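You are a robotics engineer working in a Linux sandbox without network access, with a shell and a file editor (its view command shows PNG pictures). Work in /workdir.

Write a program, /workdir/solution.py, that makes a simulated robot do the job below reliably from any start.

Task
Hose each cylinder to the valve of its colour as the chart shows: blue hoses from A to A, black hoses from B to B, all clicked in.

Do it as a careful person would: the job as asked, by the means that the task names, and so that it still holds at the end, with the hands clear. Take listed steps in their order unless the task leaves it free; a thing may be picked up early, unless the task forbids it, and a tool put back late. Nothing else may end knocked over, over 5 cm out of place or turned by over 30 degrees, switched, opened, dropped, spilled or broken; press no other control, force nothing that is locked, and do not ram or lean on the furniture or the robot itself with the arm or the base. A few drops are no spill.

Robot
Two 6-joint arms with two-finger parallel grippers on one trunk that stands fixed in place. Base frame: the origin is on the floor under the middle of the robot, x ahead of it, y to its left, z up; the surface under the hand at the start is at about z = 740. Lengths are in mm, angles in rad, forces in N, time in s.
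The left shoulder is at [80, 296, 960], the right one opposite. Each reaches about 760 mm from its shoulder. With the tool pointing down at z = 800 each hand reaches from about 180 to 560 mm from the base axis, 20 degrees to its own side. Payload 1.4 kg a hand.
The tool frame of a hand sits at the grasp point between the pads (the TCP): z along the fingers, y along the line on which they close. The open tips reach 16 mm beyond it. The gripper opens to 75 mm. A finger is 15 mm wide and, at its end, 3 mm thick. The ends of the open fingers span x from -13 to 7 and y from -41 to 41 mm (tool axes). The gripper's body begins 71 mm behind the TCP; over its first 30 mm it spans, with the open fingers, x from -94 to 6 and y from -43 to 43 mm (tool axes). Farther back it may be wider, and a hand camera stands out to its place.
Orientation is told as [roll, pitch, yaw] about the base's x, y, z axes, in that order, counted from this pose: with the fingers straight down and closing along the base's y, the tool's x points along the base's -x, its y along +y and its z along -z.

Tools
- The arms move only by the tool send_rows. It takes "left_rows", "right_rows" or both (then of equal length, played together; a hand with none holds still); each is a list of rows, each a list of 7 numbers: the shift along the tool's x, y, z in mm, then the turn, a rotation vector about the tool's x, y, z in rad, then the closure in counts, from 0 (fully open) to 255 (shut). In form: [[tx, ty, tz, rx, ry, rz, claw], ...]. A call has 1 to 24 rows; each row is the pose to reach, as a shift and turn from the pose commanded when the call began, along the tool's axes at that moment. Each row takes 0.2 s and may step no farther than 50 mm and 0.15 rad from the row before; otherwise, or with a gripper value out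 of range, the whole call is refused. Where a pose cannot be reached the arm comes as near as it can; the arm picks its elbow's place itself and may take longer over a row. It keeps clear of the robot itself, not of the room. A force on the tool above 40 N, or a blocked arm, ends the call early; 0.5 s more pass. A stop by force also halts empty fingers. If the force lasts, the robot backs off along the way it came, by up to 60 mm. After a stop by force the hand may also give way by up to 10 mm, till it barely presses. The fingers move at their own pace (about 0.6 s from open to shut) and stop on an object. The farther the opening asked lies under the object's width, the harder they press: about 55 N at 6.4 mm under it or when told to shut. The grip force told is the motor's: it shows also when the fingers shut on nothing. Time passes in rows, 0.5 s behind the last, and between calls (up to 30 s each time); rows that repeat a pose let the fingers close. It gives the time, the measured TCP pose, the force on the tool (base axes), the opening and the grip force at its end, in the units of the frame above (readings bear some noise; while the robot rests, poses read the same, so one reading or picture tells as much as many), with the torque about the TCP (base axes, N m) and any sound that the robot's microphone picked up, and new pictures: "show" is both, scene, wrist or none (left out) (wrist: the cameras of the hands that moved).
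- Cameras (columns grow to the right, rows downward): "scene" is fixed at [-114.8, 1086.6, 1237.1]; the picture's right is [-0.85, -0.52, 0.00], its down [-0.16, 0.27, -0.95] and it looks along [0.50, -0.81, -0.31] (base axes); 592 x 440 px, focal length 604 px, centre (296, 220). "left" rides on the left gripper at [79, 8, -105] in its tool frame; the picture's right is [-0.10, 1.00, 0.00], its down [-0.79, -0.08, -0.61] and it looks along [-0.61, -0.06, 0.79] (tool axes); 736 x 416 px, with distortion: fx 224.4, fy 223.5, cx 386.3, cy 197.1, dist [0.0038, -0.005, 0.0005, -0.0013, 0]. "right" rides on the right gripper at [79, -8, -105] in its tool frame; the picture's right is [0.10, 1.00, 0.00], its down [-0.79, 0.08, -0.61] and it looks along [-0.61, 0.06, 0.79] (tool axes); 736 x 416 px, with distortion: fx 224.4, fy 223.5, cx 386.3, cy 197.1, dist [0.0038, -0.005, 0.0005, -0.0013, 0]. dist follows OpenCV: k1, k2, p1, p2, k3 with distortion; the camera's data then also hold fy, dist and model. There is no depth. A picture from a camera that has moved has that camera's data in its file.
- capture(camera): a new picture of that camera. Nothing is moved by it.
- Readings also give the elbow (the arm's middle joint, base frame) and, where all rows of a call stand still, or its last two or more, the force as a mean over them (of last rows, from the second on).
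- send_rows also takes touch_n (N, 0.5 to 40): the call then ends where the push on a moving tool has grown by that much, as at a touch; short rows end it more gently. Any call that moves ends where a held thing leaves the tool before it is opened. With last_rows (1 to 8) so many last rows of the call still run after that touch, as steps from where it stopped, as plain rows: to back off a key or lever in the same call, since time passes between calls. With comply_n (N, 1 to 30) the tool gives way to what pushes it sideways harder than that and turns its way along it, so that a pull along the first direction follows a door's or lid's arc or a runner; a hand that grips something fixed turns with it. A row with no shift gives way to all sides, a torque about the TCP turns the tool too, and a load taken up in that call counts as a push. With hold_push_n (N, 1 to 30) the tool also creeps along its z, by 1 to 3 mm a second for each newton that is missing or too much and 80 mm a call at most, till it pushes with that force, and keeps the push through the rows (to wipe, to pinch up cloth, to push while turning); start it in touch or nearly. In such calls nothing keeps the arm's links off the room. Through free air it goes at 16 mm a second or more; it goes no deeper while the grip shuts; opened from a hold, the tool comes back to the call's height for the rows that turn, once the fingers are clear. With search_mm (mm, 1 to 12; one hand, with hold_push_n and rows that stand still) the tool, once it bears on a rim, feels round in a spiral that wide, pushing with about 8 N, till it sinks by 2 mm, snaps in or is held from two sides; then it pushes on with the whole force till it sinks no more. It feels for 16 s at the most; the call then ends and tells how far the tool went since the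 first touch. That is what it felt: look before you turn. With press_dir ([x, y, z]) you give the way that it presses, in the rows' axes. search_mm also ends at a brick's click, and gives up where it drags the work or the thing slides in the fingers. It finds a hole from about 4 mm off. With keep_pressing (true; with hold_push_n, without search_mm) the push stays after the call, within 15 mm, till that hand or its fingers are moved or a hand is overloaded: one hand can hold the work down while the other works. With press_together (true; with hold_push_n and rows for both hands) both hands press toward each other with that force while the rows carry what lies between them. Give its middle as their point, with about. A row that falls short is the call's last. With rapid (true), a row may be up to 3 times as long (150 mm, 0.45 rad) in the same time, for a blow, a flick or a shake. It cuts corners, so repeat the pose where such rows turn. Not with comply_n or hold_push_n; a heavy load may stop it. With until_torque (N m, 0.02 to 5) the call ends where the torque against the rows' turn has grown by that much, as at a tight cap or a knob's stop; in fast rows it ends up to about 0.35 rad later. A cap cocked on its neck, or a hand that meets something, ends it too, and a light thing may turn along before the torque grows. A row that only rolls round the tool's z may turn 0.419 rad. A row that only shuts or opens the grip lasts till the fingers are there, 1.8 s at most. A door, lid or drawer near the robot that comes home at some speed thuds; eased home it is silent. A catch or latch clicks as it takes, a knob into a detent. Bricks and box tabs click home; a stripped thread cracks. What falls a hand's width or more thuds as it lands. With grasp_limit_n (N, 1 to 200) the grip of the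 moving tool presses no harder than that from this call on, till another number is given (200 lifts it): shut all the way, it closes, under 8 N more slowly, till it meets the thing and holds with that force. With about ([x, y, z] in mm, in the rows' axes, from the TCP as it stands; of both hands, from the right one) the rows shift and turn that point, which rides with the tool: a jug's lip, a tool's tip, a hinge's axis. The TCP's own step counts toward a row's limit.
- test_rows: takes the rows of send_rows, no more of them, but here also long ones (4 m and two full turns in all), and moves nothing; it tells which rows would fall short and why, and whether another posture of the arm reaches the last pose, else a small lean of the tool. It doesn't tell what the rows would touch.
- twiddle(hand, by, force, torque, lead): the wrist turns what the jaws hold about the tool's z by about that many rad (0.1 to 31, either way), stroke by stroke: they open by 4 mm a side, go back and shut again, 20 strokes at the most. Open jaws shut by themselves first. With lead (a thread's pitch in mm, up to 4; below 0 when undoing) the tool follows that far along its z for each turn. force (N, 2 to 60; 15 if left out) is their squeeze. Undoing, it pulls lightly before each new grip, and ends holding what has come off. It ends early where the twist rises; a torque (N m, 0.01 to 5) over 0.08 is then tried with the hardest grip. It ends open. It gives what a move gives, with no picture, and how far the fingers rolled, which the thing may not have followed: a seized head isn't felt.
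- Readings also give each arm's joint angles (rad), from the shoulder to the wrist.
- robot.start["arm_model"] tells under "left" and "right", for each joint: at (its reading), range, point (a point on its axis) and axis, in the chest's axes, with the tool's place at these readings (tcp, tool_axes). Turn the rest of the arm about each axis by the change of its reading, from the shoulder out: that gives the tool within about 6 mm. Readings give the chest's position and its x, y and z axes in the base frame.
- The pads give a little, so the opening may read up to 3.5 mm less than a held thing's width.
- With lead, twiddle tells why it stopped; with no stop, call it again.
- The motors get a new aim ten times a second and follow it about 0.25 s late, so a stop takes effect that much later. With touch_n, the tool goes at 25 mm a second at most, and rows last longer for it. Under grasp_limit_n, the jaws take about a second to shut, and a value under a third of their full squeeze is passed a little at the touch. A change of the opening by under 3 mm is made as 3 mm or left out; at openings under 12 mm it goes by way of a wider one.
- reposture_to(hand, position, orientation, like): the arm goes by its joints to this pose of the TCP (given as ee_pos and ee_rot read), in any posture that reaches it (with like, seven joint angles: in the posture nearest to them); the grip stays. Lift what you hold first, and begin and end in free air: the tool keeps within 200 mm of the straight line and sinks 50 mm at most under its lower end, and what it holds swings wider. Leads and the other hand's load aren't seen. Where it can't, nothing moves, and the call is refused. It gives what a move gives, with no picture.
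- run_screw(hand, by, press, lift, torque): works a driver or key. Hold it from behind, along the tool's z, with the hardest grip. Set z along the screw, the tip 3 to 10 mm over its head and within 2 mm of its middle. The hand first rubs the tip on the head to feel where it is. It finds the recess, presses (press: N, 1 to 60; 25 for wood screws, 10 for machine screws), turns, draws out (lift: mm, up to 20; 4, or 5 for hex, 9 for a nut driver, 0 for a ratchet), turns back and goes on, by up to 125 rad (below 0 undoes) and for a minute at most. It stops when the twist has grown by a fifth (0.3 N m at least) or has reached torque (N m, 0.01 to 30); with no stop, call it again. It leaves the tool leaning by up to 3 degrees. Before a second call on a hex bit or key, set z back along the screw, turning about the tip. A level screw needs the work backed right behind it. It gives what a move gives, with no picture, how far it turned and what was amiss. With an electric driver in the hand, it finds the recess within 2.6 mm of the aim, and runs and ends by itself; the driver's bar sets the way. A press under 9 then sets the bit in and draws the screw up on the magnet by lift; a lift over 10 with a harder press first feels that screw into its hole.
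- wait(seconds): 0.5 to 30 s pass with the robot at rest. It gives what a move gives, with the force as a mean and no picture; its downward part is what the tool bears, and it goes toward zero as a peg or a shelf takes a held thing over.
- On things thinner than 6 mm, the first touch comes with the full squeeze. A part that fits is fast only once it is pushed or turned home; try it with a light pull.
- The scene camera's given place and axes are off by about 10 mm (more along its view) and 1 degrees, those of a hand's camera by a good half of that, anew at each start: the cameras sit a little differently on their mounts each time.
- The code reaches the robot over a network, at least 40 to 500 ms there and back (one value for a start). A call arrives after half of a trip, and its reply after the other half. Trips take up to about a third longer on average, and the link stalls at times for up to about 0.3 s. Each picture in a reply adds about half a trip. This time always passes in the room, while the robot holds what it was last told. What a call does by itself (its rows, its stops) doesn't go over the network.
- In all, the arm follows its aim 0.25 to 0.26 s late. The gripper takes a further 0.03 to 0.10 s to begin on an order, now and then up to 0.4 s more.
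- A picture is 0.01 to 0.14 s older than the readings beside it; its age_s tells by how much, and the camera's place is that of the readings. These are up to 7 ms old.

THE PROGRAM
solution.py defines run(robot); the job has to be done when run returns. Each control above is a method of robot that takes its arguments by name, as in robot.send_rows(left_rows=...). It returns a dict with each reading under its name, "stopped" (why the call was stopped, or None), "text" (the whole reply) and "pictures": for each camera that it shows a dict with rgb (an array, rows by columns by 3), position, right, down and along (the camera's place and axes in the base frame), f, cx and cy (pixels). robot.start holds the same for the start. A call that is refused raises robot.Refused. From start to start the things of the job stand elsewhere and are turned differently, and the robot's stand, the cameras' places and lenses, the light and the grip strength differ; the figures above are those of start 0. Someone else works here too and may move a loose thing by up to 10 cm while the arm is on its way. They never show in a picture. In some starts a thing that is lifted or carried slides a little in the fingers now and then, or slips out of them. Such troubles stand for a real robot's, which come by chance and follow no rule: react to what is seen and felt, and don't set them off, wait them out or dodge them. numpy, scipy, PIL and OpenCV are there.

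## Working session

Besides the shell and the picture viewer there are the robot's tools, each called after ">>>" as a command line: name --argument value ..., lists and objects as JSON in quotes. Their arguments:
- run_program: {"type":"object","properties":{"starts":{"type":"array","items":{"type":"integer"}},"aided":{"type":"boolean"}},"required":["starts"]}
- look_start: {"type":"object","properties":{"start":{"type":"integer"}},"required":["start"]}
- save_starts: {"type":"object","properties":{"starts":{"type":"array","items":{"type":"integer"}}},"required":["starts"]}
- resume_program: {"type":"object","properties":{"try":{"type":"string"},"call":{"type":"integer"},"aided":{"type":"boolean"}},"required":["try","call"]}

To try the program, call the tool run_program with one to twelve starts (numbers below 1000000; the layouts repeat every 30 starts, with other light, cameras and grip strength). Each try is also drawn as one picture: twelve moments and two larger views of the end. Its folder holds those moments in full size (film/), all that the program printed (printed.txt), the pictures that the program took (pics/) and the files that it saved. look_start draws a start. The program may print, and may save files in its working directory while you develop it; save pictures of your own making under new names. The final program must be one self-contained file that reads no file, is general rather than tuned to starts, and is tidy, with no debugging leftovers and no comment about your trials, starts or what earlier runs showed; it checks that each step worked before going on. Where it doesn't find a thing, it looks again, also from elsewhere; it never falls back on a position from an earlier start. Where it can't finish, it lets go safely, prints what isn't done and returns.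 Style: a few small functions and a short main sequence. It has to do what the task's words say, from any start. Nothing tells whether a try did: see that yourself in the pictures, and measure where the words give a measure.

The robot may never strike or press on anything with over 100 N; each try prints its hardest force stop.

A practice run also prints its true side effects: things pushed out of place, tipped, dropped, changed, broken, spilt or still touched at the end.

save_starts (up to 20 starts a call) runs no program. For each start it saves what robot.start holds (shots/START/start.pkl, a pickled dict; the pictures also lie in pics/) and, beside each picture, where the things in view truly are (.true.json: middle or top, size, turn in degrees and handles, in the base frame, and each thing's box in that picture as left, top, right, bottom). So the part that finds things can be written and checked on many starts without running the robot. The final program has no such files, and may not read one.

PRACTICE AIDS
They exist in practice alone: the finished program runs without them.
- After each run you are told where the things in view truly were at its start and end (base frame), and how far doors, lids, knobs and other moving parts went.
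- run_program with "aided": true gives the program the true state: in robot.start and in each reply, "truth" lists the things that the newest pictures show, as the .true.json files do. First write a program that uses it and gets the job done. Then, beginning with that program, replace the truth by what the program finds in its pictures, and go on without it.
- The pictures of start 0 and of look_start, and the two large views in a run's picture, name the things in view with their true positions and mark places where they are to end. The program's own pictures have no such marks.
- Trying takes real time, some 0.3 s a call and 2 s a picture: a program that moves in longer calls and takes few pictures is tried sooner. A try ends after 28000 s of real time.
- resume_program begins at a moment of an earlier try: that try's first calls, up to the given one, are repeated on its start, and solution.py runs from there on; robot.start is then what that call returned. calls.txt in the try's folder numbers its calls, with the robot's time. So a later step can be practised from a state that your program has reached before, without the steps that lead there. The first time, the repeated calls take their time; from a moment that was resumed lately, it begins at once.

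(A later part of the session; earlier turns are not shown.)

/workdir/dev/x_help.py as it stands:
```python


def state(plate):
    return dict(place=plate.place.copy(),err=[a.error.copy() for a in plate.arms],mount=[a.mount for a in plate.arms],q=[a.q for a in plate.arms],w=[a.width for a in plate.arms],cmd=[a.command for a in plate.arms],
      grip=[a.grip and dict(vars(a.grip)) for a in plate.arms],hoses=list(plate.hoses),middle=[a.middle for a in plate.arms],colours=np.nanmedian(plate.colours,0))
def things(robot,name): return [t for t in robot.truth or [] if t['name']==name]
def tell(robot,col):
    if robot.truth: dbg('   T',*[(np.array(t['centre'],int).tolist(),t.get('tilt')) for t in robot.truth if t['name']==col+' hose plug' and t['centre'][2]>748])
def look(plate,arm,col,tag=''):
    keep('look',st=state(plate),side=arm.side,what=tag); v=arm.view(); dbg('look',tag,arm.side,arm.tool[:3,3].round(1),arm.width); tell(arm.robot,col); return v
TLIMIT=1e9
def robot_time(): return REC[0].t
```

```bash
cd /workdir/dev; wc -l a_geom.py b_kin.py c_arm.py d_plate.py e_plugs.py f_fetch.py g_take.py h_insert.py i_main.py x_help.py z_dev.py x_lim.py; cat all.sh; cat a_geom.py b_kin.py c_arm.py
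```

```text
  146 a_geom.py
   38 b_kin.py
  174 c_arm.py
  203 d_plate.py
  126 e_plugs.py
  194 f_fetch.py
   83 g_take.py
  206 h_insert.py
   66 i_main.py
   12 x_help.py
   35 z_dev.py
    1 x_lim.py
 1284 total
#!/bin/bash
cd /workdir/dev; ./build.sh a_geom.py b_kin.py c_arm.py d_plate.py e_plugs.py f_fetch.py g_take.py h_insert.py i_main.py x_help.py "$@"
from itertools import permutations

import cv2
import numpy as np
from scipy.spatial.transform import Rotation

UP = np.array([0.0, 0.0, 1.0])
DOWN = np.diag([-1.0, 1.0, -1.0, 1.0])


# ---------------------------------------------------------------- geometry

def unit(v):
    v = np.asarray(v, float)
    return v / np.maximum(np.linalg.norm(v, axis=-1, keepdims=True), 1e-9)


def norm(v):
    return np.linalg.norm(v, axis=-1)


def wrap(angle):
    return (angle + np.pi) % (2 * np.pi) - np.pi


def pose(R=np.eye(3), p=(0, 0, 0)):
    """Homogeneous transform(s) from rotation matrices and positions."""
    R, p = np.asarray(R, float), np.asarray(p, float)
    T = np.zeros(np.broadcast_shapes(R.shape[:-2], p.shape[:-1]) + (4, 4))
    T[..., :3, :3], T[..., :3, 3], T[..., 3, 3] = R, p, 1
    return T


def shift(*p):
    return pose(p=p if len(p) == 3 else p[0])


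def turn(axis, angle):
    """Rotation(s) about the x, y or z axis (0, 1, 2)."""
    angle = np.asarray(angle, float)
    T = pose(p=np.zeros(angle.shape + (3,)))
    i, j = (axis + 1) % 3, (axis + 2) % 3
    T[..., i, i] = T[..., j, j] = np.cos(angle)
    T[..., j, i], T[..., i, j] = np.sin(angle), -np.sin(angle)
    return T


def twist(v):
    """Transform from a shift v[:3] and a rotation vector v[3:]."""
    return pose(cv2.Rodrigues(np.array(v[3:6], float))[0], v[:3])


def untwist(T):
    return np.r_[T[:3, 3], Rotation.from_matrix(T[:3, :3]).as_rotvec()]


def inv(T):
    return np.linalg.inv(T)


def apply(T, points):
    return np.asarray(points, float) @ np.swapaxes(T[..., :3, :3], -1, -2) + (
        T[..., None, :3, 3] if T.ndim > 2 else T[:3, 3])


def aim(p, yaw=0.0, lean=0.0):
    """Tool at p, its camera behind it as seen along yaw, the fingers leaning forward by lean."""
    return shift(p) @ turn(2, yaw) @ turn(1, -np.asarray(lean)) @ DOWN


def between(A, B, step=40.0, angle=0.12):
    """Poses on the straight way from A (left out) to B."""
    d = untwist(inv(A) @ B)
    n = int(max(norm(d[:3]) / step, norm(d[3:]) / angle)) + 1
    return [A @ twist(d * k / n) for k in range(1, n + 1)]


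def choices(*values):
    """All combinations of the values, as one array for each."""
    return [g.ravel() for g in np.meshgrid(*values)]


def fit(residual, x, rounds=6, soft=2.0, eps=1e-4):
    """Robust Gauss-Newton; the residuals are in standard deviations."""
    x = np.array(x, float)
    for _ in range(rounds):
        r = residual(x)
        J = np.stack([(residual(x + eps * e) - r) / eps for e in np.eye(len(x))], 1)
        w = np.ones(len(r))
        for _ in range(4):
            d = np.linalg.lstsq(J * w[:, None], -r * w, rcond=None)[0]
            w = (1 + ((r + J @ d) / soft) ** 2) ** -0.5
        x += d
        if np.abs(J @ d).max() < 0.02:
            break
    return x


class View:
    """A picture and the pose T of its camera."""

    def __init__(self, picture, T):
        self.rgb, self.T = picture["rgb"].astype(np.float32), T
        self.K = np.array([[picture["f"], 0, picture["cx"] - 0.5],
                           [0, picture.get("fy", picture["f"]), picture["cy"] - 0.5], [0, 0, 1]])
        self.dist = np.array(picture.get("dist", np.zeros(5)), float)
        self.size = np.array(self.rgb.shape[1::-1])

    def pixel(self, c):
        """Pixels of points given in the camera's axes."""
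        x, y = np.moveaxis(c[..., :2] / np.maximum(c[..., 2:], 1e-3), -1, 0)
        r2 = np.minimum(x * x + y * y, 5.0)
        k1, k2, p1, p2, k3 = self.dist
        g = 1 + r2 * (k1 + r2 * (k2 + r2 * k3))
        u = x * g + 2 * p1 * x * y + p2 * (r2 + 2 * x * x)
        v = y * g + 2 * p2 * x * y + p1 * (r2 + 2 * y * y)
        return np.stack([u, v], -1) * np.diag(self.K)[:2] + self.K[:2, 2]

    def project(self, points, T=None):
        return self.pixel(apply(inv(self.T if T is None else T), points))

    def inside(self, px, rim=0):
        return ((px >= rim) & (px <= self.size - 1 - rim)).all(-1)

    def rays(self, px):
        n = cv2.undistortPoints(np.array(px, float).reshape(-1, 1, 2), self.K, self.dist)[:, 0]
        return unit(np.c_[n, np.ones(len(n))] @ self.T[:3, :3].T)

    def hit(self, px, z):
        d = self.rays(px)
        return self.T[:3, 3] + d * (z - self.T[2, 3]) / d[:, 2:]

    def sample(self, points, image=None):
        return sample(self.rgb if image is None else image, self.project(points))


def blur(image, sigma):
    return cv2.GaussianBlur(image, (0, 0), sigma)


def sample(image, px):
    """Bilinear values of an image at an array of pixels; zero outside it."""
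    flat = np.clip(px, -9, 9999).reshape(-1, 2).astype(np.float32)
    grid = np.resize(flat, (-(-len(flat) // 1024), 1024, 2))
    out = cv2.remap(image, grid, None, cv2.INTER_LINEAR).reshape((-1,) + image.shape[2:])
    return out[:len(flat)].reshape(px.shape[:-1] + image.shape[2:])


# ---------------------------------------------------------------- kinematics

SHOULDER_OUT, UPPER_ARM, FOREARM, WRIST = 20.0, 264.0, 252.24, 74.0
FLANGE = shift(-44.0, 0, -166.3) @ DOWN
LIMITS = np.array([[-2.5, 2.5], [-1.53, 2.05], [-1.5, 1.24], [-2.86, 0.2], [-1.53, 1.53], [-2.05, 2.05]])


def frames(base, q):
    """Frames at the shoulder, the elbow, the two wrist joints and the tool."""
    q = np.moveaxis(np.asarray(q, float), -1, 0)
    shoulder = shift(base) @ turn(2, q[0]) @ shift(SHOULDER_OUT, 0, 0) @ turn(1, q[1])
    elbow = shoulder @ shift(0, 0, UPPER_ARM) @ turn(1, q[2])
    wrist = elbow @ shift(FOREARM, 0, 0) @ turn(1, q[3])
    hand = wrist @ shift(0, 0, -WRIST) @ turn(0, q[4]) @ turn(2, q[5])
    return shoulder, elbow, wrist, hand, hand @ FLANGE


def joints(base, T):
    """Joint angles for tool pose(s); the farther out of reach, the more the elbow comes out beyond its limit."""
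    hand = shift(-base) @ T @ inv(FLANGE)
    heading = np.arctan2(hand[..., 1, 3], hand[..., 0, 3])
    M = turn(2, -heading) @ hand
    pitch = np.arctan2(M[..., 0, 2], M[..., 2, 2])
    r = M[..., 0, 3] - SHOULDER_OUT + WRIST * np.sin(pitch)
    z = M[..., 2, 3] + WRIST * np.cos(pitch)
    stretch = (r * r + z * z - UPPER_ARM ** 2 - FOREARM ** 2) / (2 * UPPER_ARM * FOREARM)
    bend = np.arccos(np.clip(stretch, -1, 1))
    lift = np.arctan2(r, z) - np.arctan2(FOREARM * np.sin(bend), UPPER_ARM + FOREARM * np.cos(bend))
    elbow = bend - np.pi / 2
    return np.stack([heading, lift, elbow - 2 * np.maximum(stretch - 1, 0), pitch - lift - elbow,
                     -np.arcsin(np.clip(M[..., 1, 2], -1, 1)), np.arctan2(M[..., 1, 0], M[..., 1, 1])], -1)


def slack(q):
    """How far the joint nearest to a limit is from it."""
    return np.minimum(q - LIMITS[:, 0], LIMITS[:, 1] - q).min(-1)


# Balls (x, y, z, radius) that cover an arm, in the frames of the elbow, the wrist and the tool.
ELBOW_BALLS = np.array([[115, 0, 0, 48], [185, 0, 0, 48]])
WRIST_BALLS = np.array([[0, 0, 0, 48], [0, 0, -70, 35], [36, 0, -70, 35], [73, 0, -70, 35]])
TOOL_BALLS = np.array([[-44, 0, -166, 35], [-44, 0, -120, 38], [-75, 30, -85, 20], [-75, -30, -85, 20],
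                       [-15, 30, -85, 20], [-15, -30, -85, 20], [-85, 40, -62, 8], [-85, -40, -62, 8],
                       [-20, 0, -35, 26], [0, 0, 0, 14], [45, 0, -122, 10], [90, 0, -116, 18]])
RADII = np.r_[ELBOW_BALLS, WRIST_BALLS, TOOL_BALLS][:, 3]
TRUNK = np.array([[[-500, -500, 800], [155, 500, 910]], [[20, 250, 900], [125, 345, 1010]], [[20, -345, 900], [125, -250, 1010]]])


class Mishap(Exception):
    """A step did not work."""


class Arm:
    """One arm; poses are true ones, as far as the calibration knows them."""

    def __init__(self, robot, side):
        self.robot, self.side, self.other = robot, side, None
        self.sign = 1 if side == "left" else -1
        self.base = np.array(robot.start["arm_model"][side]["point"][0]) * [1, 1, 0] + robot.start["chest position"]
        self.error = np.zeros(12)  # six joint offsets, then the camera's shift and turn on its mount
        self.claw, self.grip, self.middle = 0, None, 0.0
        self.note(robot.start)
        self.command = self.read
        picture = robot.start["pictures"][side]
        axes = Rotation.from_matrix(np.transpose([picture[k] for k in ("right", "down", "along")]))
        self.mount = inv(self.read) @ pose(axes.as_matrix(), picture["position"])

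    def note(self, reply):
        self.reply = reply
        axes = Rotation.from_euler("xyz", reply[self.side + "_ee_rot"]).as_matrix()
        self.read = pose(axes, reply[self.side + "_ee_pos"]) @ DOWN
        self.q = joints(self.base, self.read)
        self.width = reply[self.side + "_grip_width"]
        self.force = np.array(reply[self.side + "_wrist_force"])

    def tool_at(self, q, error=None):
        error = self.error if error is None else error
        return frames(self.base, q + error[:6])[-1]

    def eye(self, error=None):
        """The camera's pose in the tool frame."""
        return twist((self.error if error is None else error)[6:]) @ self.mount

    @property
    def tool(self):
        return self.tool_at(self.q)

    def joints_for(self, T):
        return joints(self.base, T) - self.error[:6]

    def as_read(self, T):
        return frames(self.base, np.clip(self.joints_for(T), *LIMITS.T))[-1]

    def heading(self, p):
        return np.arctan2(p[1] - self.base[1], p[0] - self.base[0])

    def balls(self, T):
        elbow, wrist = frames(self.base, np.clip(joints(self.base, T), *LIMITS.T))[1:3]
        return np.concatenate([apply(elbow, ELBOW_BALLS[:, :3]), apply(wrist, WRIST_BALLS[:, :3]), apply(T, TOOL_BALLS[:, :3])], -2)

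    def room(self, T, boxes=(), other=None):
        """Millimetres left at pose(s) T to the other arm, the trunk and the boxes; a joint limit counts alike."""
        mine, theirs = self.balls(T), self.other.balls(self.other.tool if other is None else other)
        gaps = [(norm(mine[..., None, :] - theirs) - RADII).min(-1)]
        gaps += [norm(mine - np.clip(mine, *box)) for box in (*TRUNK, *boxes)]
        return np.minimum((np.min(gaps, 0) - RADII).min(-1), 200 * slack(self.joints_for(T)))

    def view(self):
        return View(self.robot.capture(camera=self.side)["pictures"][self.side], self.tool @ self.eye())

    def find_middle(self, views):
        """Where along the tool's y the camera sees the middle between the open fingers, dark in all its pictures."""
        still = np.log(np.percentile([view.rgb.max(-1) for view in views], 85, 0) + 5).astype(np.float32)
        y, z = np.meshgrid(np.arange(36, 52, 0.25), np.arange(-4, 12))
        left, right = (np.diff(sample(still, views[0].project(np.dstack([0 * y + 7, s * y, z]), self.eye()))).argmax(1)
                       for s in (1, -1))
        self.middle = np.clip(np.mean(left - right) / 8, -2.5, 2.5)

    def line(self, *goals, step=40.0, angle=0.12):
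        poses = [self.command]
        for T in goals:
            poses += between(poses[-1], self.as_read(T), step, angle)
        return poses[1:] + poses[-1:]

    def move(self, *goals, step=40.0):
        """Straight moves through the goals."""
        drive({self: self.line(*goals, step=step)})

    def arc(self, stops):
        """Poses through the stops along which all joints turn evenly."""
        q = np.clip(self.joints_for(np.array(stops)), *LIMITS.T)
        return self.tool_at(np.concatenate([np.linspace(a, b, int(abs(b - a).max() * 150) + 2) for a, b in zip(q, q[1:])]))

    def travel(self, goal, boxes, step=35.0):
        """Goes to a far pose, over the top where the direct way has too little room."""
        start, best = self.tool, None
        enough = min(25, *self.room(np.array([start, goal]), boxes) - 3)
        for a, b in ((0, 0), (50, 0), (0, 50), (50, 50), (110, 50), (50, 110), (110, 110), (170, 110), (110, 170)):
            path = self.arc([start, shift(0, 0, a) @ start, shift(0, 0, b) @ goal, goal])
            room = min(self.room(path[::4], boxes).min(), enough)
            if best is None or room > best[0]:
                best = room, path
        if best[0] < enough: dbg('TIGHT travel', self.side, best[0], enough)
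        poses = [self.command]
        for T in self.as_read(best[1]):
            d = untwist(inv(poses[-1]) @ T)
            if norm(d[:3]) > step or norm(d[3:]) > step / 300:
                poses += between(poses[-1], T, 48, 0.14)
        drive({self: poses[1:] + between(poses[-1], self.as_read(goal)) + [self.as_read(goal)]})

    def best_of(self, poses, cost, boxes, least=10):
        """Index of the cheapest pose that has room, or None; each row of poses has to have room as a whole."""
        room = self.room(poses, boxes).reshape(len(poses), -1).min(1)
        cost = np.where(room > least, cost - np.minimum(room, least + 25), np.inf)
        return cost.argmin() if np.isfinite(cost.min()) else None

    def near(self, T, boxes, least=15):
        """The pose nearest to T that has room."""
        x, y, z, lean, roll = choices(*[(0, -30, 30, -60, 60, -100, 100)] * 2, (0, -25, 25, -50, 50), (0, -0.2, 0.2), (0, -0.2, 0.2))
        poses = shift(np.c_[x, y, z]) @ T @ turn(1, lean) @ turn(0, roll)
        best = self.best_of(poses, 2 * norm(np.c_[x, y, z, 200 * lean, 250 * roll]), boxes, least)
        if best is None:
            raise Mishap("the " + self.side + " hand has no room where it has to go")
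        return poses[best]

    def settle(self, goal, within=0.7, tries=4):
        """Takes out what the soft joints leave between the goal and the tool."""
        for _ in range(tries):
            miss = untwist(inv(self.tool) @ goal)
            if norm(miss[:3]) < within and norm(miss[3:]) < 0.02:
                break
            target = self.command @ twist(miss)
            drive({self: between(self.command, target) + [target]})

    def open(self, width):
        self.claw = int(np.clip(round(255 * (1 - width / 75)), 0, 255))
        drive({self: [self.command] * 2})


def drive(plan):
    """Plays each arm's poses, as the readings count them."""
    length, robot = max(map(len, plan.values())), next(iter(plan)).robot
    for start in range(0, length, 24):
        part = {arm: [poses[k * len(poses) // length] for k in range(start, min(start + 24, length))]
                for arm, poses in plan.items()}
        rows = {arm.side + "_rows": [[*map(float, untwist(inv(arm.command) @ T)), arm.claw] for T in poses]
                for arm, poses in part.items()}
        try:
            reply = robot.send_rows(**rows)
        except robot.Refused as refusal:
            raise Mishap("a move was refused: " + str(refusal))
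        cut = reply["stopped"] or "out of reach" in reply["text"]
        for arm, poses in part.items():
            arm.note(reply)
            arm.other.note(reply)
            arm.command = arm.read if cut else poses[-1]
        for arm in (arm, arm.other):
            if arm.grip and arm.width < 9:
                arm.grip = None
                raise Mishap("a plug slipped out of the " + arm.side + " hand")
        if reply["stopped"]:
            raise Mishap("a move was stopped: " + reply["stopped"])
        if cut:
            return


def make_arms(robot):
    left, right = Arm(robot, "left"), Arm(robot, "right")
    left.other, right.other = right, left
    return left, right
```

```bash
cd /workdir/dev; cat d_plate.py e_plugs.py
```

```text
# ---------------------------------------------------------------- the plate and the calibration

# Ports in the plate's frame (x away from the robot, y to its left, z = 0 on the white tops):
# for each of three rows valve A, valve B, cylinder A, cylinder B.
PORTS = np.array([[x, y, 0.0] for x in (-56, 0, 56) for y in (119, 67, -21, -116)])
PORT_IS_A = np.arange(12) % 2 == 0
PATCHES = np.array([[[x, y, 0.0] for x in (-56, 0, 56)] for y in (93, -68)])  # colours of the valves, of the cylinders
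TABLE_Z, PORT_HEIGHT = 740.0, 38.0


def plane(half, step):
    g = np.arange(-int(half / step), int(half / step) + 1) * step
    return np.stack([*np.meshgrid(g, g, indexing="ij"), np.zeros((len(g), len(g)))], -1)


def ring_response(red, step):
    """Correlation of a top view with a port's ring on its white ground."""
    r = norm(plane(11.5, step))
    mask = (r <= 11.5).astype(np.float32)
    ring = np.clip((r - 8.5) / max(step, 1.0) + 0.5, 0, 1)
    ring = (ring - ring[r <= 11.5].mean()) * mask

    def smear(image, kernel):
        return cv2.filter2D(image, -1, kernel.astype(np.float32), borderType=cv2.BORDER_REPLICATE)
    spread = smear(red * red, mask) - smear(red, mask) ** 2 / mask.sum()
    return smear(red, ring / np.linalg.norm(ring)) / np.sqrt(np.maximum(spread, 0) + 144 * mask.sum())


def spot_ports(view):
    """Pairs ports with rings of the picture, knowing only that the plate lies crosswise on the table."""
    grid = plane(330, 1.0) + [450, 30, TABLE_Z + PORT_HEIGHT]
    top = view.sample(grid)
    score = ring_response(top[..., 0], 1.0)
    peaks = (score == cv2.dilate(score, np.ones((15, 15)))) & (score > 0.6)
    colour = cv2.blur(top, (11, 11))[peaks]
    found, model = grid[peaks] @ [1, 1j, 0], PORTS @ [1, 1j, 0]
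    unlike = PORT_IS_A[:, None] != (colour[:, 2] > 1.5 * colour[:, 0] + 10)
    pairs = np.argwhere(~unlike)
    best, best_gaps = 0, np.full((12, 1), 99)
    for a, i in pairs:
        for b, j in pairs[pairs[:, 0] > a]:
            k = (found[j] - found[i]) / (model[b] - model[a])
            if 0.8 < abs(k) < 1.25 and abs(np.angle(k)) < 0.7:
                gaps = abs((found[i] + k * (model - model[a]))[:, None] - found) + 99 * unlike
                votes = np.maximum(0, 1 - (gaps.min(1) / 10) ** 2).sum()
                if votes > best:
                    best, best_gaps = votes, gaps
    ports = np.flatnonzero(best_gaps.min(1) < 10)
    return ports, view.project(grid[peaks][best_gaps.argmin(1)[ports]]) if len(ports) else None


def trace_ports(view, T, reach=4.0, step=0.4, half_hidden=None):
    """Exact pixels of the free ports, sought near where a camera at T (plate frame) would see them."""
    patch, k = plane(11.5 + reach, step), int(reach / step)
    ports, pixels = [], []
    for i, port in enumerate(PORTS):
        px = view.project(patch + port, T)
        if unit(T[:3, 3] - port)[2] < 0.2 or not view.inside(px).all():
            continue
        red = sample(view.rgb[..., 0], px)
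        white, n = np.percentile(red, 75), len(patch) // 2
        s = ring_response(np.clip(red, 0.45 * white, white), step)[n - k:n + k + 1, n - k:n + k + 1]
        a, b = np.unravel_index(s.argmax(), s.shape)
        if s[a, b] > (0.5 if i == half_hidden else 0.8) and 0 < min(a, b) and max(a, b) < 2 * k:
            off = [peak_offset(*s[a - 1:a + 2, b]) + a - k, peak_offset(*s[a, b - 1:b + 2]) + b - k, 0]
            ports.append(i)
            pixels.append(view.project(port + step * np.array(off), T))
    return np.array(ports, int), np.array(pixels).reshape(-1, 2)


def peak_offset(a, b, c):
    return (c - a) / (2 * (2 * b - a - c) + 1e-9)


def camera_from_ports(view, T, ports, pixels, mm=20.0, rad=0.1):
    """The camera's pose (plate frame) that fits the pixels, within about mm and rad of T."""
    def residual(x):
        return np.r_[(view.project(PORTS[ports], T @ twist(x)) - pixels).ravel() / 0.12, x[:3] / mm, x[3:] / rad]
    return T @ twist(fit(residual, np.zeros(6)))


def arch(hose):
    """Points of a hose that joins two ports, in the plate's frame."""
    a, b = PORTS[list(hose)]
    t = np.linspace(0, np.pi, 40)[:, None]
    return (a + b) / 2 + np.cos(t) * (a - b) / 2 + (205 - 0.4 * norm(a - b)) * np.sin(t).clip(0) ** 0.7 * UP


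class Plate:
    def __init__(self, arms):
        self.arms, self.sightings, self.colours, self.hoses = arms, [], [], []
        self.place = np.array([450.0, 30.0, TABLE_Z + PORT_HEIGHT, 0.0])

    @property
    def T(self):
        return shift(self.place[:3]) @ turn(2, self.place[3])

    @property
    def solid(self):
        """Boxes round the table, the blocks on the plate and the chart behind it."""
        return self.place[:3] + np.array([[[-230, -900, -99], [900, 900, -PORT_HEIGHT]], [[-76, -150, -40], [76, 185, 0]],
                                          [[168, -218, -40], [400, 218, 60]], [[205, -218, 60], [400, 218, 260]]])

    @property
    def boxes(self):
        """The same, and boxes round the hoses that are plugged in."""
        arches = [apply(self.T, arch(hose)) for hose in self.hoses]
        return np.array([*self.solid, *([points.min(0) - 12, points.max(0) + 12] for points in arches)])

    def sight(self, arm, view):
        """Finds the plate in a picture; keeps the camera's pose for the calibration, and the blocks' colours."""
        T = inv(self.T) @ view.T
        known = sum(s[0] is arm for s in self.sightings) > 2
        ports, pixels = trace_ports(view, T, 9.0, 0.6) if known else spot_ports(view)
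        for _ in range(3):
            if len(ports) < (5 if known else 7) or len(set(ports // 4)) < (2 if known else 3):
                return False
            T = camera_from_ports(view, T, ports, pixels, 200, 0.5)
            ports, pixels = trace_ports(view, T)
        self.sightings.append((arm, arm.q, T))
        rgb = sample(blur(view.rgb, 1.0), view.project(PATCHES, T)) + 5
        self.colours.append(np.where(in_the_open(apply(inv(T), PATCHES))[..., None], unit(rgb), np.nan))
        self.calibrate()
        return True

    def wanted(self):
        """The hoses of the chart, each as its port on a valve and its port on the cylinder of the same colour."""
        valves, cylinders = np.nanmedian(self.colours, 0)
        dbg('colours', valves.round(2).tolist(), cylinders.round(2).tolist())
        rows = min(permutations(range(3)), key=lambda rows: norm(valves - cylinders[list(rows)]).sum())
        if not norm(valves - cylinders[list(rows)]).max() < 0.25:
            raise Mishap("the colours of the valves and the cylinders could not be matched")
        return [(4 * valve + b, 4 * cylinder + 2 + b) for valve, cylinder in enumerate(rows) for b in (0, 1)]

    def calibrate(self):
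        """Fits the plate's place, the joints' offsets and the cameras' mounts to all sightings."""
        spread = np.r_[0.02, 0.015, 0.02, 0.04, 0.03, 0.05, 6, 6, 6, 0.01, 0.01, 0.01]

        def residual(x):
            out = [[(x[2] - TABLE_Z - PORT_HEIGHT) / 0.5]]
            for arm, error in zip(self.arms, x[4:].reshape(2, 12)):
                out.append(error / spread)
                mine = [s for s in self.sightings if s[0] is arm]
                if mine:
                    seen = shift(x[:3]) @ turn(2, x[3]) @ np.array([s[2] for s in mine])
                    D = inv(seen) @ arm.tool_at(np.array([s[1] for s in mine]), error) @ arm.eye(error)
                    out += [D[:, :3, 3].ravel() / 0.8, D[:, [2, 0, 1], [1, 2, 0]].ravel() / 0.0035]
            return np.concatenate(out)
        x = fit(residual, np.r_[self.place, self.arms[0].error, self.arms[1].error])
        self.place, self.arms[0].error, self.arms[1].error = x[:4], x[4:16], x[16:]
        self.rms=np.sqrt(np.mean(residual(x)**2)) #dbg


def park(arm, plate):
    goal = aim([250, arm.sign * 440, 960], arm.sign * 0.4)
    if norm(arm.tool[:3, 3] - goal[:3, 3]) > 40:
        arm.travel(goal, plate.boxes)


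def learn_plate(arms):
    """Each hand looks at the plate from many sides: that places the plate and calibrates the arm."""
    plate = Plate(arms)
    for arm in arms:
        park(arm, plate)
    for arm in arms:
        s, views = arm.sign, []
        for p, yaw, lean in (([370, s * 100, 960], 0, 0), ([400, s * 150, 950], -s * 0.5, 0.1), ([350, s * 40, 940], 0, 0.2),
                             ([300, s * 100, 990], 0, 0), ([450, s * 100, 990], 0, 0.1)):
            arm.travel(aim(p, yaw, lean), plate.boxes)
            views.append(arm.view())
            if plate.sight(arm, views[-1]):
                break
        else:
            raise Mishap("the " + arm.side + " hand did not see the plate")
        for yaw, lean in ((-1.5, 0.3), (-0.6, 0.45), (0.2, 0.3), (1.0, -0.5), (1.5, -0.6), (-0.9, -0.3), (-1.6, 0.8),
                          (-1.0, 0.9), (-0.5, 0.9), (0, 0.9), (-0.7, 1.1)):
            T = over_plate(arm, plate, s * yaw, lean)
            if T is not None:
                arm.travel(T, plate.boxes)
                views.append(arm.view())
                plate.sight(arm, views[-1])
        arm.find_middle(views)
        park(arm, plate)
    return plate


def over_plate(arm, plate, yaw, lean):
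    """A reachable pose of this yaw and lean whose camera has the ports in the open part of its picture."""
    spots = np.stack(np.meshgrid(np.arange(-220, 80, 20), np.arange(-260, 261, 20), [100, 130, 160, 200]), -1)
    T = aim(apply(plate.T, spots.reshape(-1, 3)), yaw, lean)
    eye = inv(plate.T) @ T @ arm.eye()
    c = apply(inv(eye), PORTS)
    seen = (in_the_open(c) & (eye[:, 2:3, 3] > 0.35 * norm(c))).sum(1)
    score = np.where(arm.room(T, plate.boxes) > 30, seen - norm(c).mean(1) / 50, -99)
    return T[score.argmax()] if score.max() > 2 else None


def in_the_open(c):
    """Whether points (camera axes) show in the part of a hand's picture that the gripper leaves free."""
    x, y = c[..., 0] / np.maximum(c[..., 2], 1), c[..., 1] / np.maximum(c[..., 2], 1)
    return (c[..., 2] > 40) & (abs(x) < 1.35) & (y > -0.75) & (y < np.maximum(-0.2, (abs(x) - 0.65) * 0.9))


# ---------------------------------------------------------------- seeing plugs

# A plug is a frame at the tip of its nipple whose x points out of the plug; its parts end at these x.
SHOULDER, HEXAGON, COLLAR = -10.0, -30.0, -38.0
TUBE, METAL, MAT = range(3)


def ramp(x, low, high):
    return np.clip((x - low) / (high - low), 0, 1).astype(np.float32)


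def materials(view, colour):
    """Per pixel, how much it looks like hose of this colour, like metal and like the green mat."""
    log = np.log(blur(view.rgb, 0.6) + 4)
    tint = log - log[..., 1:2]
    green = (tint[..., 0] < -0.12) & (tint[..., 0] > -0.7) & (tint[..., 2] < -0.02) & (log[..., 1] > 3.4)
    if green.sum() < 2000:
        return np.zeros_like(log)
    usual = np.median(tint[green], 0)
    tint, bright = tint - usual, log[..., 1] - np.percentile(log[..., 1][green], 60)
    mat = 1 - ramp(norm(tint), 0.2 * norm(usual), 0.75 * norm(usual))
    blue, light = ramp(tint[..., 2] - tint[..., 0], 0.3, 0.9), ramp(bright + tint[..., 0], -0.25, 0.15)
    black = (1 - mat) * (1 - blue) * (1 - light)
    return np.dstack([blue if colour == "blue" else black, (1 - mat) * (1 - blue) * light, mat])


def plug_at(x, y, heading, tilt):
    """Plug(s) that touch the table, with the tip at x, y, pointing toward heading and tilted from upright."""
    z = TABLE_Z + np.maximum(2.4 * np.sin(tilt), 6.8 * np.sin(tilt) - 10 * np.cos(tilt))
    return shift(np.stack(np.broadcast_arrays(x, y, z), -1)) @ turn(2, heading) @ turn(1, np.pi / 2 - np.asarray(tilt))


def beside(view, maps, plugs, along, across):
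    """The materials seen so far along the plugs and so far across them."""
    tip, axis = plugs[..., None, :3, 3], plugs[..., None, :3, 0]
    side = unit(np.cross(axis, tip - view.T[:3, 3]))
    return sample(maps, view.project(tip + np.reshape(along, (-1, 1)) * axis + np.reshape(across, (-1, 1)) * side))


def likeness(view, maps, plugs, standing):
    """From 0 to 1: metal on the hexagon, hose behind it and the bare mat beside them; standing metal mirrors the mat."""
    def mean(along, across):
        return beside(view, maps, plugs, *np.meshgrid(along, across)).mean(-2).T
    hexagon, collar = mean([-13, -20, -27], [-4, 0, 4]), mean([-34], [-3, 0, 3])
    hose, by_hose = mean([-42, -49, -56], [0]), mean([-44, -54], [-8, 8])
    by_hexagon, ahead = mean([-15, -25], [-11, 11]), mean([-3], [-7, 7])
    tube = (collar[TUBE] + hose[TUBE]) / 2 - 0.8 * by_hose[TUBE]
    metal = (hexagon[METAL] + 1 - hexagon[MAT]) / 2 - 0.5 * (by_hexagon[METAL] + collar[METAL] + hexagon[TUBE])
    if standing:
        metal = 1 - 0.6 * hexagon[TUBE] - 0.5 * (by_hexagon[METAL] + collar[METAL])
    bare = (by_hose[MAT] + by_hexagon[MAT] + ahead[MAT]) / 3
    return np.cbrt(np.maximum(tube, 0) * np.maximum(metal, 0) * bare)


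def outline(eye, rays, plug, shape=np.zeros(5)):
    """For each ray: whether it meets the plug, whether that is on the metal, and how far along and across it passes.

    The shape holds the hose's bend, and by how much hose, hexagon and the metal's rear end seem to be wider."""
    axis, back = plug[:3, 0], eye - plug[:3, 3]
    side, cos = unit(np.cross(axis, rays)), rays @ axis
    u = (back @ axis - cos * (rays @ back)) / (1 - cos ** 2)
    v = side @ back - side @ plug[:3, 1:3] @ shape[:2] * (np.minimum(u - COLLAR, 0) / 40) ** 2
    soft = 3.2 * norm(back) / 224

    def slant(radius):
        return np.sqrt(np.maximum(radius ** 2 - v ** 2, 0)) * cos / np.sqrt(1 - cos ** 2)

    def cover(radius, rear, front, grow):
        h = abs(slant(radius))
        return np.prod(np.clip((np.array([radius - abs(v), u - rear + h, front + h - u]) + grow) / soft + 0.5, 0, 1), 0)
    parts = [cover(3, -999, SHOULDER, shape[2]), cover(5.5, COLLAR, SHOULDER, shape[2]),
             cover(7, HEXAGON, SHOULDER, shape[3]), cover(2.5, HEXAGON, -1.5, shape[3])]
    return np.max(parts, 0), np.clip((u - slant(6) - HEXAGON + shape[4]) / soft + 0.5, 0, 1), u, v


def refine_plug(views, maps, plug, prior, hose=30):
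    """Fits a plug to its pictures; prior(plug) adds what else is known of it, in standard deviations."""
    pixels = []
    for view, image in zip(views, maps):
        ends = view.project(apply(plug, [[5, 0, 0], [COLLAR - hose, 0, 0]]))
        low, high = np.clip([ends.min(0) - 25, ends.max(0) + 25], 0, view.size - 1).astype(int)
        px = np.mgrid[low[0]:high[0] + 1, low[1]:high[1] + 1].reshape(2, -1).T
        rays, seen = view.rays(px), image[px[:, 1], px[:, 0]]
        u, v = outline(view.T[:3, 3], rays, plug)[2:]
        wide = np.where(u > COLLAR - 3, 11, 7.5)
        clear = np.minimum(*(beside(view, image, plug, u, s * wide)[:, MAT] for s in (-1, 1))) > 0.7
        near = (u < 4) & (u > COLLAR - hose) & (abs(v) < wide)
        edge, joint = near & clear & ((u < HEXAGON - 4) | (plug[2, 0] > -0.5)), (abs(u - HEXAGON) < 6) & (abs(v) < 4)
        pixels.append((view.T[:3, 3], rays[near], seen[near], edge[near], joint[near]))

    def moved(x):
        return plug @ shift(HEXAGON, 0, 0) @ twist([*x[:3], 0, x[3] / 30, x[4] / 30]) @ shift(-HEXAGON, 0, 0)

    def residual(x):
        out = [prior(moved(x)), x / [8, 8, 8, 8, 8, 3, 3, 0.5, 0.5, 0.1]]
        for eye, rays, seen, edge, joint in pixels:
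            whole, metal = outline(eye, rays, moved(x), x[5:])[:2]
            weight = norm(eye - plug[:3, 3]) / 224
            out += [(whole - 1 + seen[:, MAT])[edge] * weight, (metal - 1 + seen[:, TUBE])[joint] * weight]
        return np.concatenate(out).astype(float)
    return moved(fit(residual, np.zeros(10), 8, eps=0.1))


def find_plugs(views, maps, centre, half, tilts=(np.pi / 2,), least=0.5):
    """Plugs on the table within half of centre, lying or at one of the tilts; the likeliest first, with scores."""
    soft = [blur(image, 0.8) for image in maps]
    spots, found = plane(half, 2.0).reshape(-1, 3) + [*centre[:2], 0], []
    for tilt in tilts:
        out, _, height = apply(plug_at(0, 0, 0, tilt), [-34, 0, 0])
        at = spots + height * UP
        at = at[sample(soft[0], views[0].project(at))[:, TUBE] > 0.5]
        for heading in np.arange(0, 6.28, 0.2 / np.sin(tilt)) if len(at) else ():
            plugs = plug_at(at[:, 0] - out * np.cos(heading), at[:, 1] - out * np.sin(heading), heading, tilt)
            scores = np.mean([likeness(view, image, plugs, tilt < 1) for view, image in zip(views, soft)], 0)
            found += zip(scores[scores > least].tolist(), plugs[scores > least])
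    kept = []
    for score, plug in sorted(found, key=lambda f: -f[0]):
        if all(norm((apply(inv(other) @ plug, [-30, 0, 0]) + [30, 0, 0]) / [26, 11, 11]) > 1 for _, other in kept):
            kept.append((score, plug))
    return kept


def flat_on_table(plug):
    return [(plug[2, 3] - TABLE_Z - 6.8) / 0.1, plug[2, 0] / 0.005]
```

```bash
cd /workdir/dev; cat f_fetch.py g_take.py
```

```text
# ---------------------------------------------------------------- fetching a hose from the table

PICK_SLANT = np.radians(53)


class Grip:
    """A plug between the fingers: its pose in the tool frame, and the side to which its hose bends."""

    def __init__(self, arm, plug, bend):
        self.plug, self.bend = plug, bend
        self.plug[1, 3] = arm.middle

    @property
    def slant(self):
        """The angle between the plug and the fingers."""
        return np.arctan2(self.plug[0, 0], self.plug[2, 0])


def grasp(plug, slant, depth, along=-24.0, roll=0.0):
    """Tool pose(s) with the camera on the nipple's side and the plug's axis so deep past the TCP."""
    return plug @ turn(0, roll) @ shift(along, 0, 0) @ aim([0, 0, 0], np.pi, slant - np.pi / 2) @ shift(0, 0, -depth)


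def heading_of(plug):
    return np.arctan2(plug[1, 0], plug[0, 0])


def level(heading):
    return np.stack([np.cos(heading), np.sin(heading), 0 * heading], -1)


def trace_hose(view, tube, plug, steps=32):
    """Follows a lying hose from its plug round the bend: points 7 mm apart, and its heading at each."""
    turns = np.arange(-4, 5) * 0.09
    points, headings = apply(plug, [[[COLLAR, 0, -3.5]]]), np.full((1, 1), heading_of(plug) + np.pi)
    scores = np.zeros(1)
    for k in range(steps):
        ahead = headings[:, -1:] + turns
        spots = points[:, -1:] + 7 * level(ahead)
        gain = scores[:, None] + view.sample(spots, tube) - (8 if k < 14 else 1.5) * turns ** 2
        old, new = np.unravel_index(np.argsort(-gain, None)[:400], gain.shape)
        points, headings = np.c_["1", points[old], spots[old, new, None]], np.c_[headings[old], ahead[old, new]]
        scores = gain[old, new]
    return points[0], headings[0]


class Look:
    """A picture of the table with its lying plugs of one colour, and maps of such hose and of bare mat."""

    def __init__(self, view, colour, centre, half):
        maps, disc = materials(view, colour), cv2.getStructuringElement(cv2.MORPH_ELLIPSE, (13, 13))
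        on_mat = ramp(cv2.morphologyEx(maps[..., MAT], cv2.MORPH_CLOSE, disc), 0.8, 1)
        line = ramp(cv2.morphologyEx(np.log(blur(view.rgb[..., 1], 0.8) + 4), cv2.MORPH_BLACKHAT, disc), 0.08, 0.33)
        self.view, self.bare = view, np.minimum(maps[..., MAT], 1 - line)
        self.tube = blur(maps[..., TUBE] if colour == "blue" else np.maximum(line, maps[..., TUBE]) * on_mat, 1.0)
        found = find_plugs([view], [maps], centre, half, least=0.6)[:10]
        self.plugs = [refine_plug([view], [maps], plug, flat_on_table) for _, plug in found]

    def clutter(self, plug):
        """Square millimetres of other things where the fingers come down beside a plug."""
        across = np.outer([-1, 1], np.arange(12, 21, 2))
        return 4 * ramp(1 - beside(self.view, self.bare, plug, *choices(np.arange(-60, -19, 2), across)), 0.4, 0.8).sum()


class Lying:
    """A hose on the table, traced in a picture from one of its plugs."""

    def __init__(self, look, plug):
        view, self.plug, self.clutter = look.view, plug, look.clutter(plug)
        self.points, self.headings = trace_hose(view, look.tube, plug)
        turned = self.headings[-1] - self.headings[0]
        self.bend, self.seen = np.sign(turned), view.sample(self.points, look.tube) > 0.35
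        self.whole = abs(turned) > 1.9 and abs(self.headings[14] - self.headings[0]) < 1.1 and self.seen.mean() > 0.8
        gaps = np.outer([-1, 1], 5 + norm(plug[:3, 3] - view.T[:3, 3]) / 50 + np.array([0, 4, 8])).reshape(6, 1, 1)
        self.alone = view.sample(self.points + gaps * level(self.headings + np.pi / 2), look.bare).min(0) > 0.35
        self.cost = plug[0, 3] + 2 * min(self.clutter, 100) + 300 * (1 - self.alone.mean())


def pick_poses(plug):
    """Poses to look at a lying plug closely, to hover over it and to grip it."""
    return np.stack([grasp(plug @ shift(back, 0, up), PICK_SLANT, 16.5, -19) for back, up in ((-55, 22), (0, 22), (0, 0))], -3)


def pick_room(arm, plate, plug):
    return arm.room(pick_poses(plug), plate.boxes[1:]).min(-1)


def pick(arm, plate, colour, hose):
    """Takes a lying plug after a close look at it."""
    close = pick_poses(hose.plug)[0]
    arm.open(23)
    arm.travel(arm.near(shift(50 * UP) @ close, plate.boxes, 5), plate.boxes)
    arm.move(close)
    look = Look(arm.view(), colour, apply(hose.plug, [-34, 0, 0]), 20)
    plug = min(look.plugs, key=lambda plug: norm(plug[:3, 3] - hose.plug[:3, 3]), default=None)
    if plug is None or plug[:3, 0] @ hose.plug[:3, 0] < 0.8 or pick_room(arm, plate, plug) < 2:
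        raise Mishap("the plug was not where it had been seen")
    _, over, down = pick_poses(plug)
    arm.move(over)
    arm.settle(over, 1.0)
    arm.move(shift(-5 * UP) @ down, step=8)
    arm.open(0)
    miss = (arm.tool - down)[:3, 3]
    dbg('pick', arm.side, plug[:3, 3].round(), 'clutter %.0f %.0f' % (hose.clutter, look.clutter(plug)), 'miss', miss.round(1), arm.width, arm.force)
    if not (12.5 < arm.width < 15.5 and miss[2] < 1.5):
        raise Mishap("the fingers missed the lying plug")
    arm.grip = Grip(arm, inv(down) @ plug, hose.bend)
    arm.move(*(arm.near(shift(z * UP) @ down, plate.boxes, 5) for z in (60, 170)), step=15)


def free_places(arm, plate, looks, bend):
    """Poses for the plug of a hose to be laid anew: on bare mat and easy to pick, the best first."""
    x, y, heading = choices(np.arange(210, 380, 30), np.arange(60, 400, 40), (1.5, 1.8, 2.1))
    plugs = plug_at(x, arm.sign * y, -arm.sign * heading, np.pi / 2)
    along, across = choices(np.arange(-215, 16, 5), np.arange(-30, 96, 5))
    area = apply(plugs, np.c_[along, -bend * across, 0 * along - 5])
    taken = np.max([look.view.sample(area, look.bare) for look in looks], 0) < 0.5
    room = np.min([pick_room(arm, plate, plugs @ turn(2, off)) for off in (-0.3, 0.3)], 0)
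    cost = taken @ np.where(along > -90, 3, 1) + 10 * np.maximum(15 - room, 0) + abs(y - 250) / 4
    return plugs[np.argsort(cost)[:12]]


def plan_drag(arm, plate, looks, hose, tried):
    """Poses to pinch a lying hose, to lead it to a free place and to put it down there; None if it is out of reach."""
    k, flip, lean = choices(np.arange(2, len(hose.points) - 1), (0, np.pi), np.arange(-3, 7) * 0.15)
    low = np.c_[hose.points[k, :2], TABLE_Z + 16 * np.cos(lean) + 3 * abs(np.sin(lean))]
    pinch, crowded = aim(low, hose.headings[k] + flip, lean), ~(hose.alone[k - 1] & hose.alone[k] & hose.alone[k + 1])
    cost = 2 * abs(k - 24) + 20 * abs(lean) + 100 * crowded + 300 * ~hose.seen[k] + 100 * failures(low, tried)
    for place in free_places(arm, plate, looks, hose.bend):
        down = place @ inv(hose.plug) @ pinch
        lead = shift(60 * place[:3, 0] + 40 * UP) @ down
        poses = np.stack([shift(12 * UP) @ pinch, shift(40 * UP) @ pinch, lead, shift(12 * UP) @ down], 1)
        best = arm.best_of(poses, cost, plate.boxes, 4)
        if best is not None and cost[best] < 300:
            return pinch[best], lead[best], down[best]
    return None


def drag(arm, plate, pinch, lead, down):
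    """Lays a hose anew."""
    arm.open(25)
    arm.travel(shift(40 * UP) @ pinch, plate.boxes)
    arm.move(shift(15 * UP) @ pinch)
    arm.settle(shift(15 * UP) @ pinch, 1.0)
    arm.move(shift(-2.5 * UP) @ pinch, step=6)
    arm.open(0)
    dbg('pinch', arm.side, pinch[:3, 3].round(), (arm.tool - pinch)[:3, 3].round(1), arm.width, arm.force, 'to', down[:3, 3].round())
    if arm.width < 2.5:
        raise Mishap("the fingers missed the hose")
    arm.move(shift(40 * UP) @ pinch, step=15)
    arm.travel(lead, plate.boxes, 25)
    arm.move(shift(8 * UP) @ down, step=15)
    arm.open(25)
    arm.move(arm.near(shift(50 * UP) @ arm.tool, plate.boxes, 5))


def failures(points, tried):
    """How often the fingers have already gone to these points."""
    return sum(norm((points - spot)[..., :2]) < 12 for spot in tried)


def survey(arm, plate, colour, looks, x, y, lean):
    """Adds a look at the table from over a spot; tells the hoses that show in it from a plug to the bend."""
    arm.travel(arm.near(aim([x, y, 950], arm.heading([x, y]) / 2, lean), plate.boxes), plate.boxes)
    looks.append(Look(arm.view(), colour, arm.tool[:3, 3] + [100, 0, 0], 280))
    hoses = [Lying(looks[-1], plug) for plug in looks[-1].plugs]
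    for h in hoses: dbg('  plug', h.plug[:3, 3].round(), round(np.degrees(heading_of(h.plug))), 'clutter %.0f seen %.2f alone %.2f turn %.0f' % (h.clutter, h.seen.mean(), h.alone.mean(), np.degrees(h.headings[-1] - h.headings[0])), h.whole, 'room %.0f' % pick_room(arm, plate, h.plug))
    return [hose for hose in hoses if hose.whole]


def fetch(plate, colour, tried):
    """Ends with a hose of this colour hanging from one hand by a plug, or laid anew where that can be done."""
    own = plate.arms[colour != "blue"]
    for arm in (own, own.other):
        s, looks, hoses = arm.sign, [], []
        y = plate.place[1] * 0.6 + s * 320
        park(arm.other, plate)
        arm.open(75)
        for k, spot in enumerate(((260, y, 0), (370, y, 0), (470, y, 0.25), (260, s * 80, 0), (330, y + s * 170, 0.1),
                                  (500, y - s * 90, 0.5), (490, y + s * 100, 0.45), (260, y + s * 90, -0.25))):
            hoses = sorted(hoses + survey(arm, plate, colour, looks, *spot), key=lambda hose: hose.cost)
            for hose in hoses:
                if (hose.clutter < 30 and (k > 1 or hose.alone.mean() > 0.9) and not failures(hose.plug[:3, 3], tried)
                        and pick_room(arm, plate, hose.plug) > 8):
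                    tried.append(hose.plug[:3, 3])
                    return pick(arm, plate, colour, hose)
            for hose in hoses if k > 1 else ():
                poses = plan_drag(arm, plate, looks, hose, tried)
                if poses:
                    tried.append(poses[0][:3, 3])
                    return drag(arm, plate, *poses)
    raise Mishap("no " + colour + " hose was found within reach")


# ---------------------------------------------------------------- getting both ends into the hands

TAKE_SLANT, TAKE_DEPTH = np.radians(57), 11.0  # at less slant the gripper's body would push the hose away
STANDING_TILT = np.radians(11)  # of the free plug, whose top the hose draws toward the holding hand


def stand(arm, plate):
    """Stands the free plug of the held hose on its nipple in front of the plate; tells about where it is."""
    s, side = arm.sign, -arm.sign * arm.grip.bend
    spot = np.array([plate.place[0] - 150 - 30 * side, 0, TABLE_Z])

    def holding(y, z):
        return aim(spot + [62 * side, s * y, z], -s * np.pi / 2, arm.grip.slant)
    if s * arm.tool[1, 3] > 150:
        arm.travel(arm.near(holding(300 + max(0, s * plate.place[1]), 200), plate.boxes), plate.boxes, 25)
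    arm.travel(arm.near(holding(30, 165), plate.boxes, 0), plate.boxes, 15)
    arm.robot.wait(seconds=1.5)
    arm.move(holding(30, 90), holding(50, 60), step=8)
    return spot


def find_standing(arm, plate, colour, spot):
    """Measures the plug that stands near a spot from three sides."""
    arm.open(75)
    views = []
    for yaw in (-0.55, 0.55, 0):
        T = shift(spot) @ turn(2, yaw - arm.sign * np.pi / 2) @ aim([-75, 0, 125], 0, 0.3)
        arm.travel(arm.near(T, plate.boxes, 8), plate.boxes)
        keep('look',st=state(plate),side=arm.side,what='stand',spot=spot) #dbg
        views.append(arm.view())
    maps = [materials(view, colour) for view in views]
    found = find_plugs(views, maps, spot, 45, np.radians([5, 15, 25, 35]), 0.65)
    dbg('  standing', [(round(f[0], 2), f[1][:3, 3].round().tolist()) for f in found[:3]]); tell(arm.robot, colour)

    def prior(plug):
        lifted = plug[2, 3] - plug_at(0, 0, 0, np.arccos(np.clip(-plug[2, 0], -1, 1)))[2, 3]
        return [lifted / 0.6, (arm.sign * plug[1, 0] - STANDING_TILT) / 0.01]
    for _, plug in found[:1]:
        plug = refine_plug(views, maps, refine_plug(views, maps, plug, prior, 40), prior, 40)
        if abs(prior(plug)[0]) < 6 and norm((plug - arm.other.tool)[:2, 3]) > 50:
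            return plug
    raise Mishap("the free plug was not seen standing")


def take(arm, plate, colour, spot):
    """Grips the standing plug from the side."""
    plug = find_standing(arm, plate, colour, spot)
    at = grasp(plug, TAKE_SLANT, TAKE_DEPTH, roll=np.arange(0, 6.28, 0.1))
    poses = np.stack([at @ shift(15, 0, -35), at], 1)
    best = arm.best_of(poses, 100 * norm(at[:, :2, 1] - [arm.sign, 0]), plate.solid, 0)
    if best is None:
        raise Mishap("the free plug is out of reach")
    before, at = poses[best]
    arm.open(32)
    arm.travel(before, plate.solid, 25)
    arm.settle(before, 1.5)
    arm.move(at, step=8)
    arm.settle(at, 1.5, 2)
    plug = inv(arm.tool) @ plug
    arm.open(0)
    dbg('take', arm.side, (arm.tool @ plug)[:3, 3].round(1), 'axis', (arm.tool @ plug)[:3, 0], 'miss', untwist(inv(at) @ arm.tool).round(2), arm.width)
    if not 11.3 < arm.width < 16.5:
        let_go(arm)
        raise Mishap("the fingers missed the free plug")
    arm.grip = Grip(arm, plug, -arm.other.grip.bend)


def let_go(arm):
    arm.grip = None
    arm.open(28)
    arm.move(arm.tool @ shift(0, 0, -25), shift(60 * UP) @ arm.tool @ shift(0, 0, -25), step=15)


def put_down(arm, plate):
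    """Lays the held hose on the table in front of the plate."""
    s = arm.sign
    place = plug_at(plate.place[0] - 170 - 30 * s * arm.grip.bend, s * 150, -s * 1.7, np.pi / 2)
    down = place @ inv(arm.grip.plug)
    arm.travel(arm.near(shift(0, s * 140, 190) @ down, plate.boxes, 5), plate.boxes, 20)
    arm.move(shift(0, s * 50, 50) @ down, shift(8 * UP) @ down, step=15)
    let_go(arm)
```

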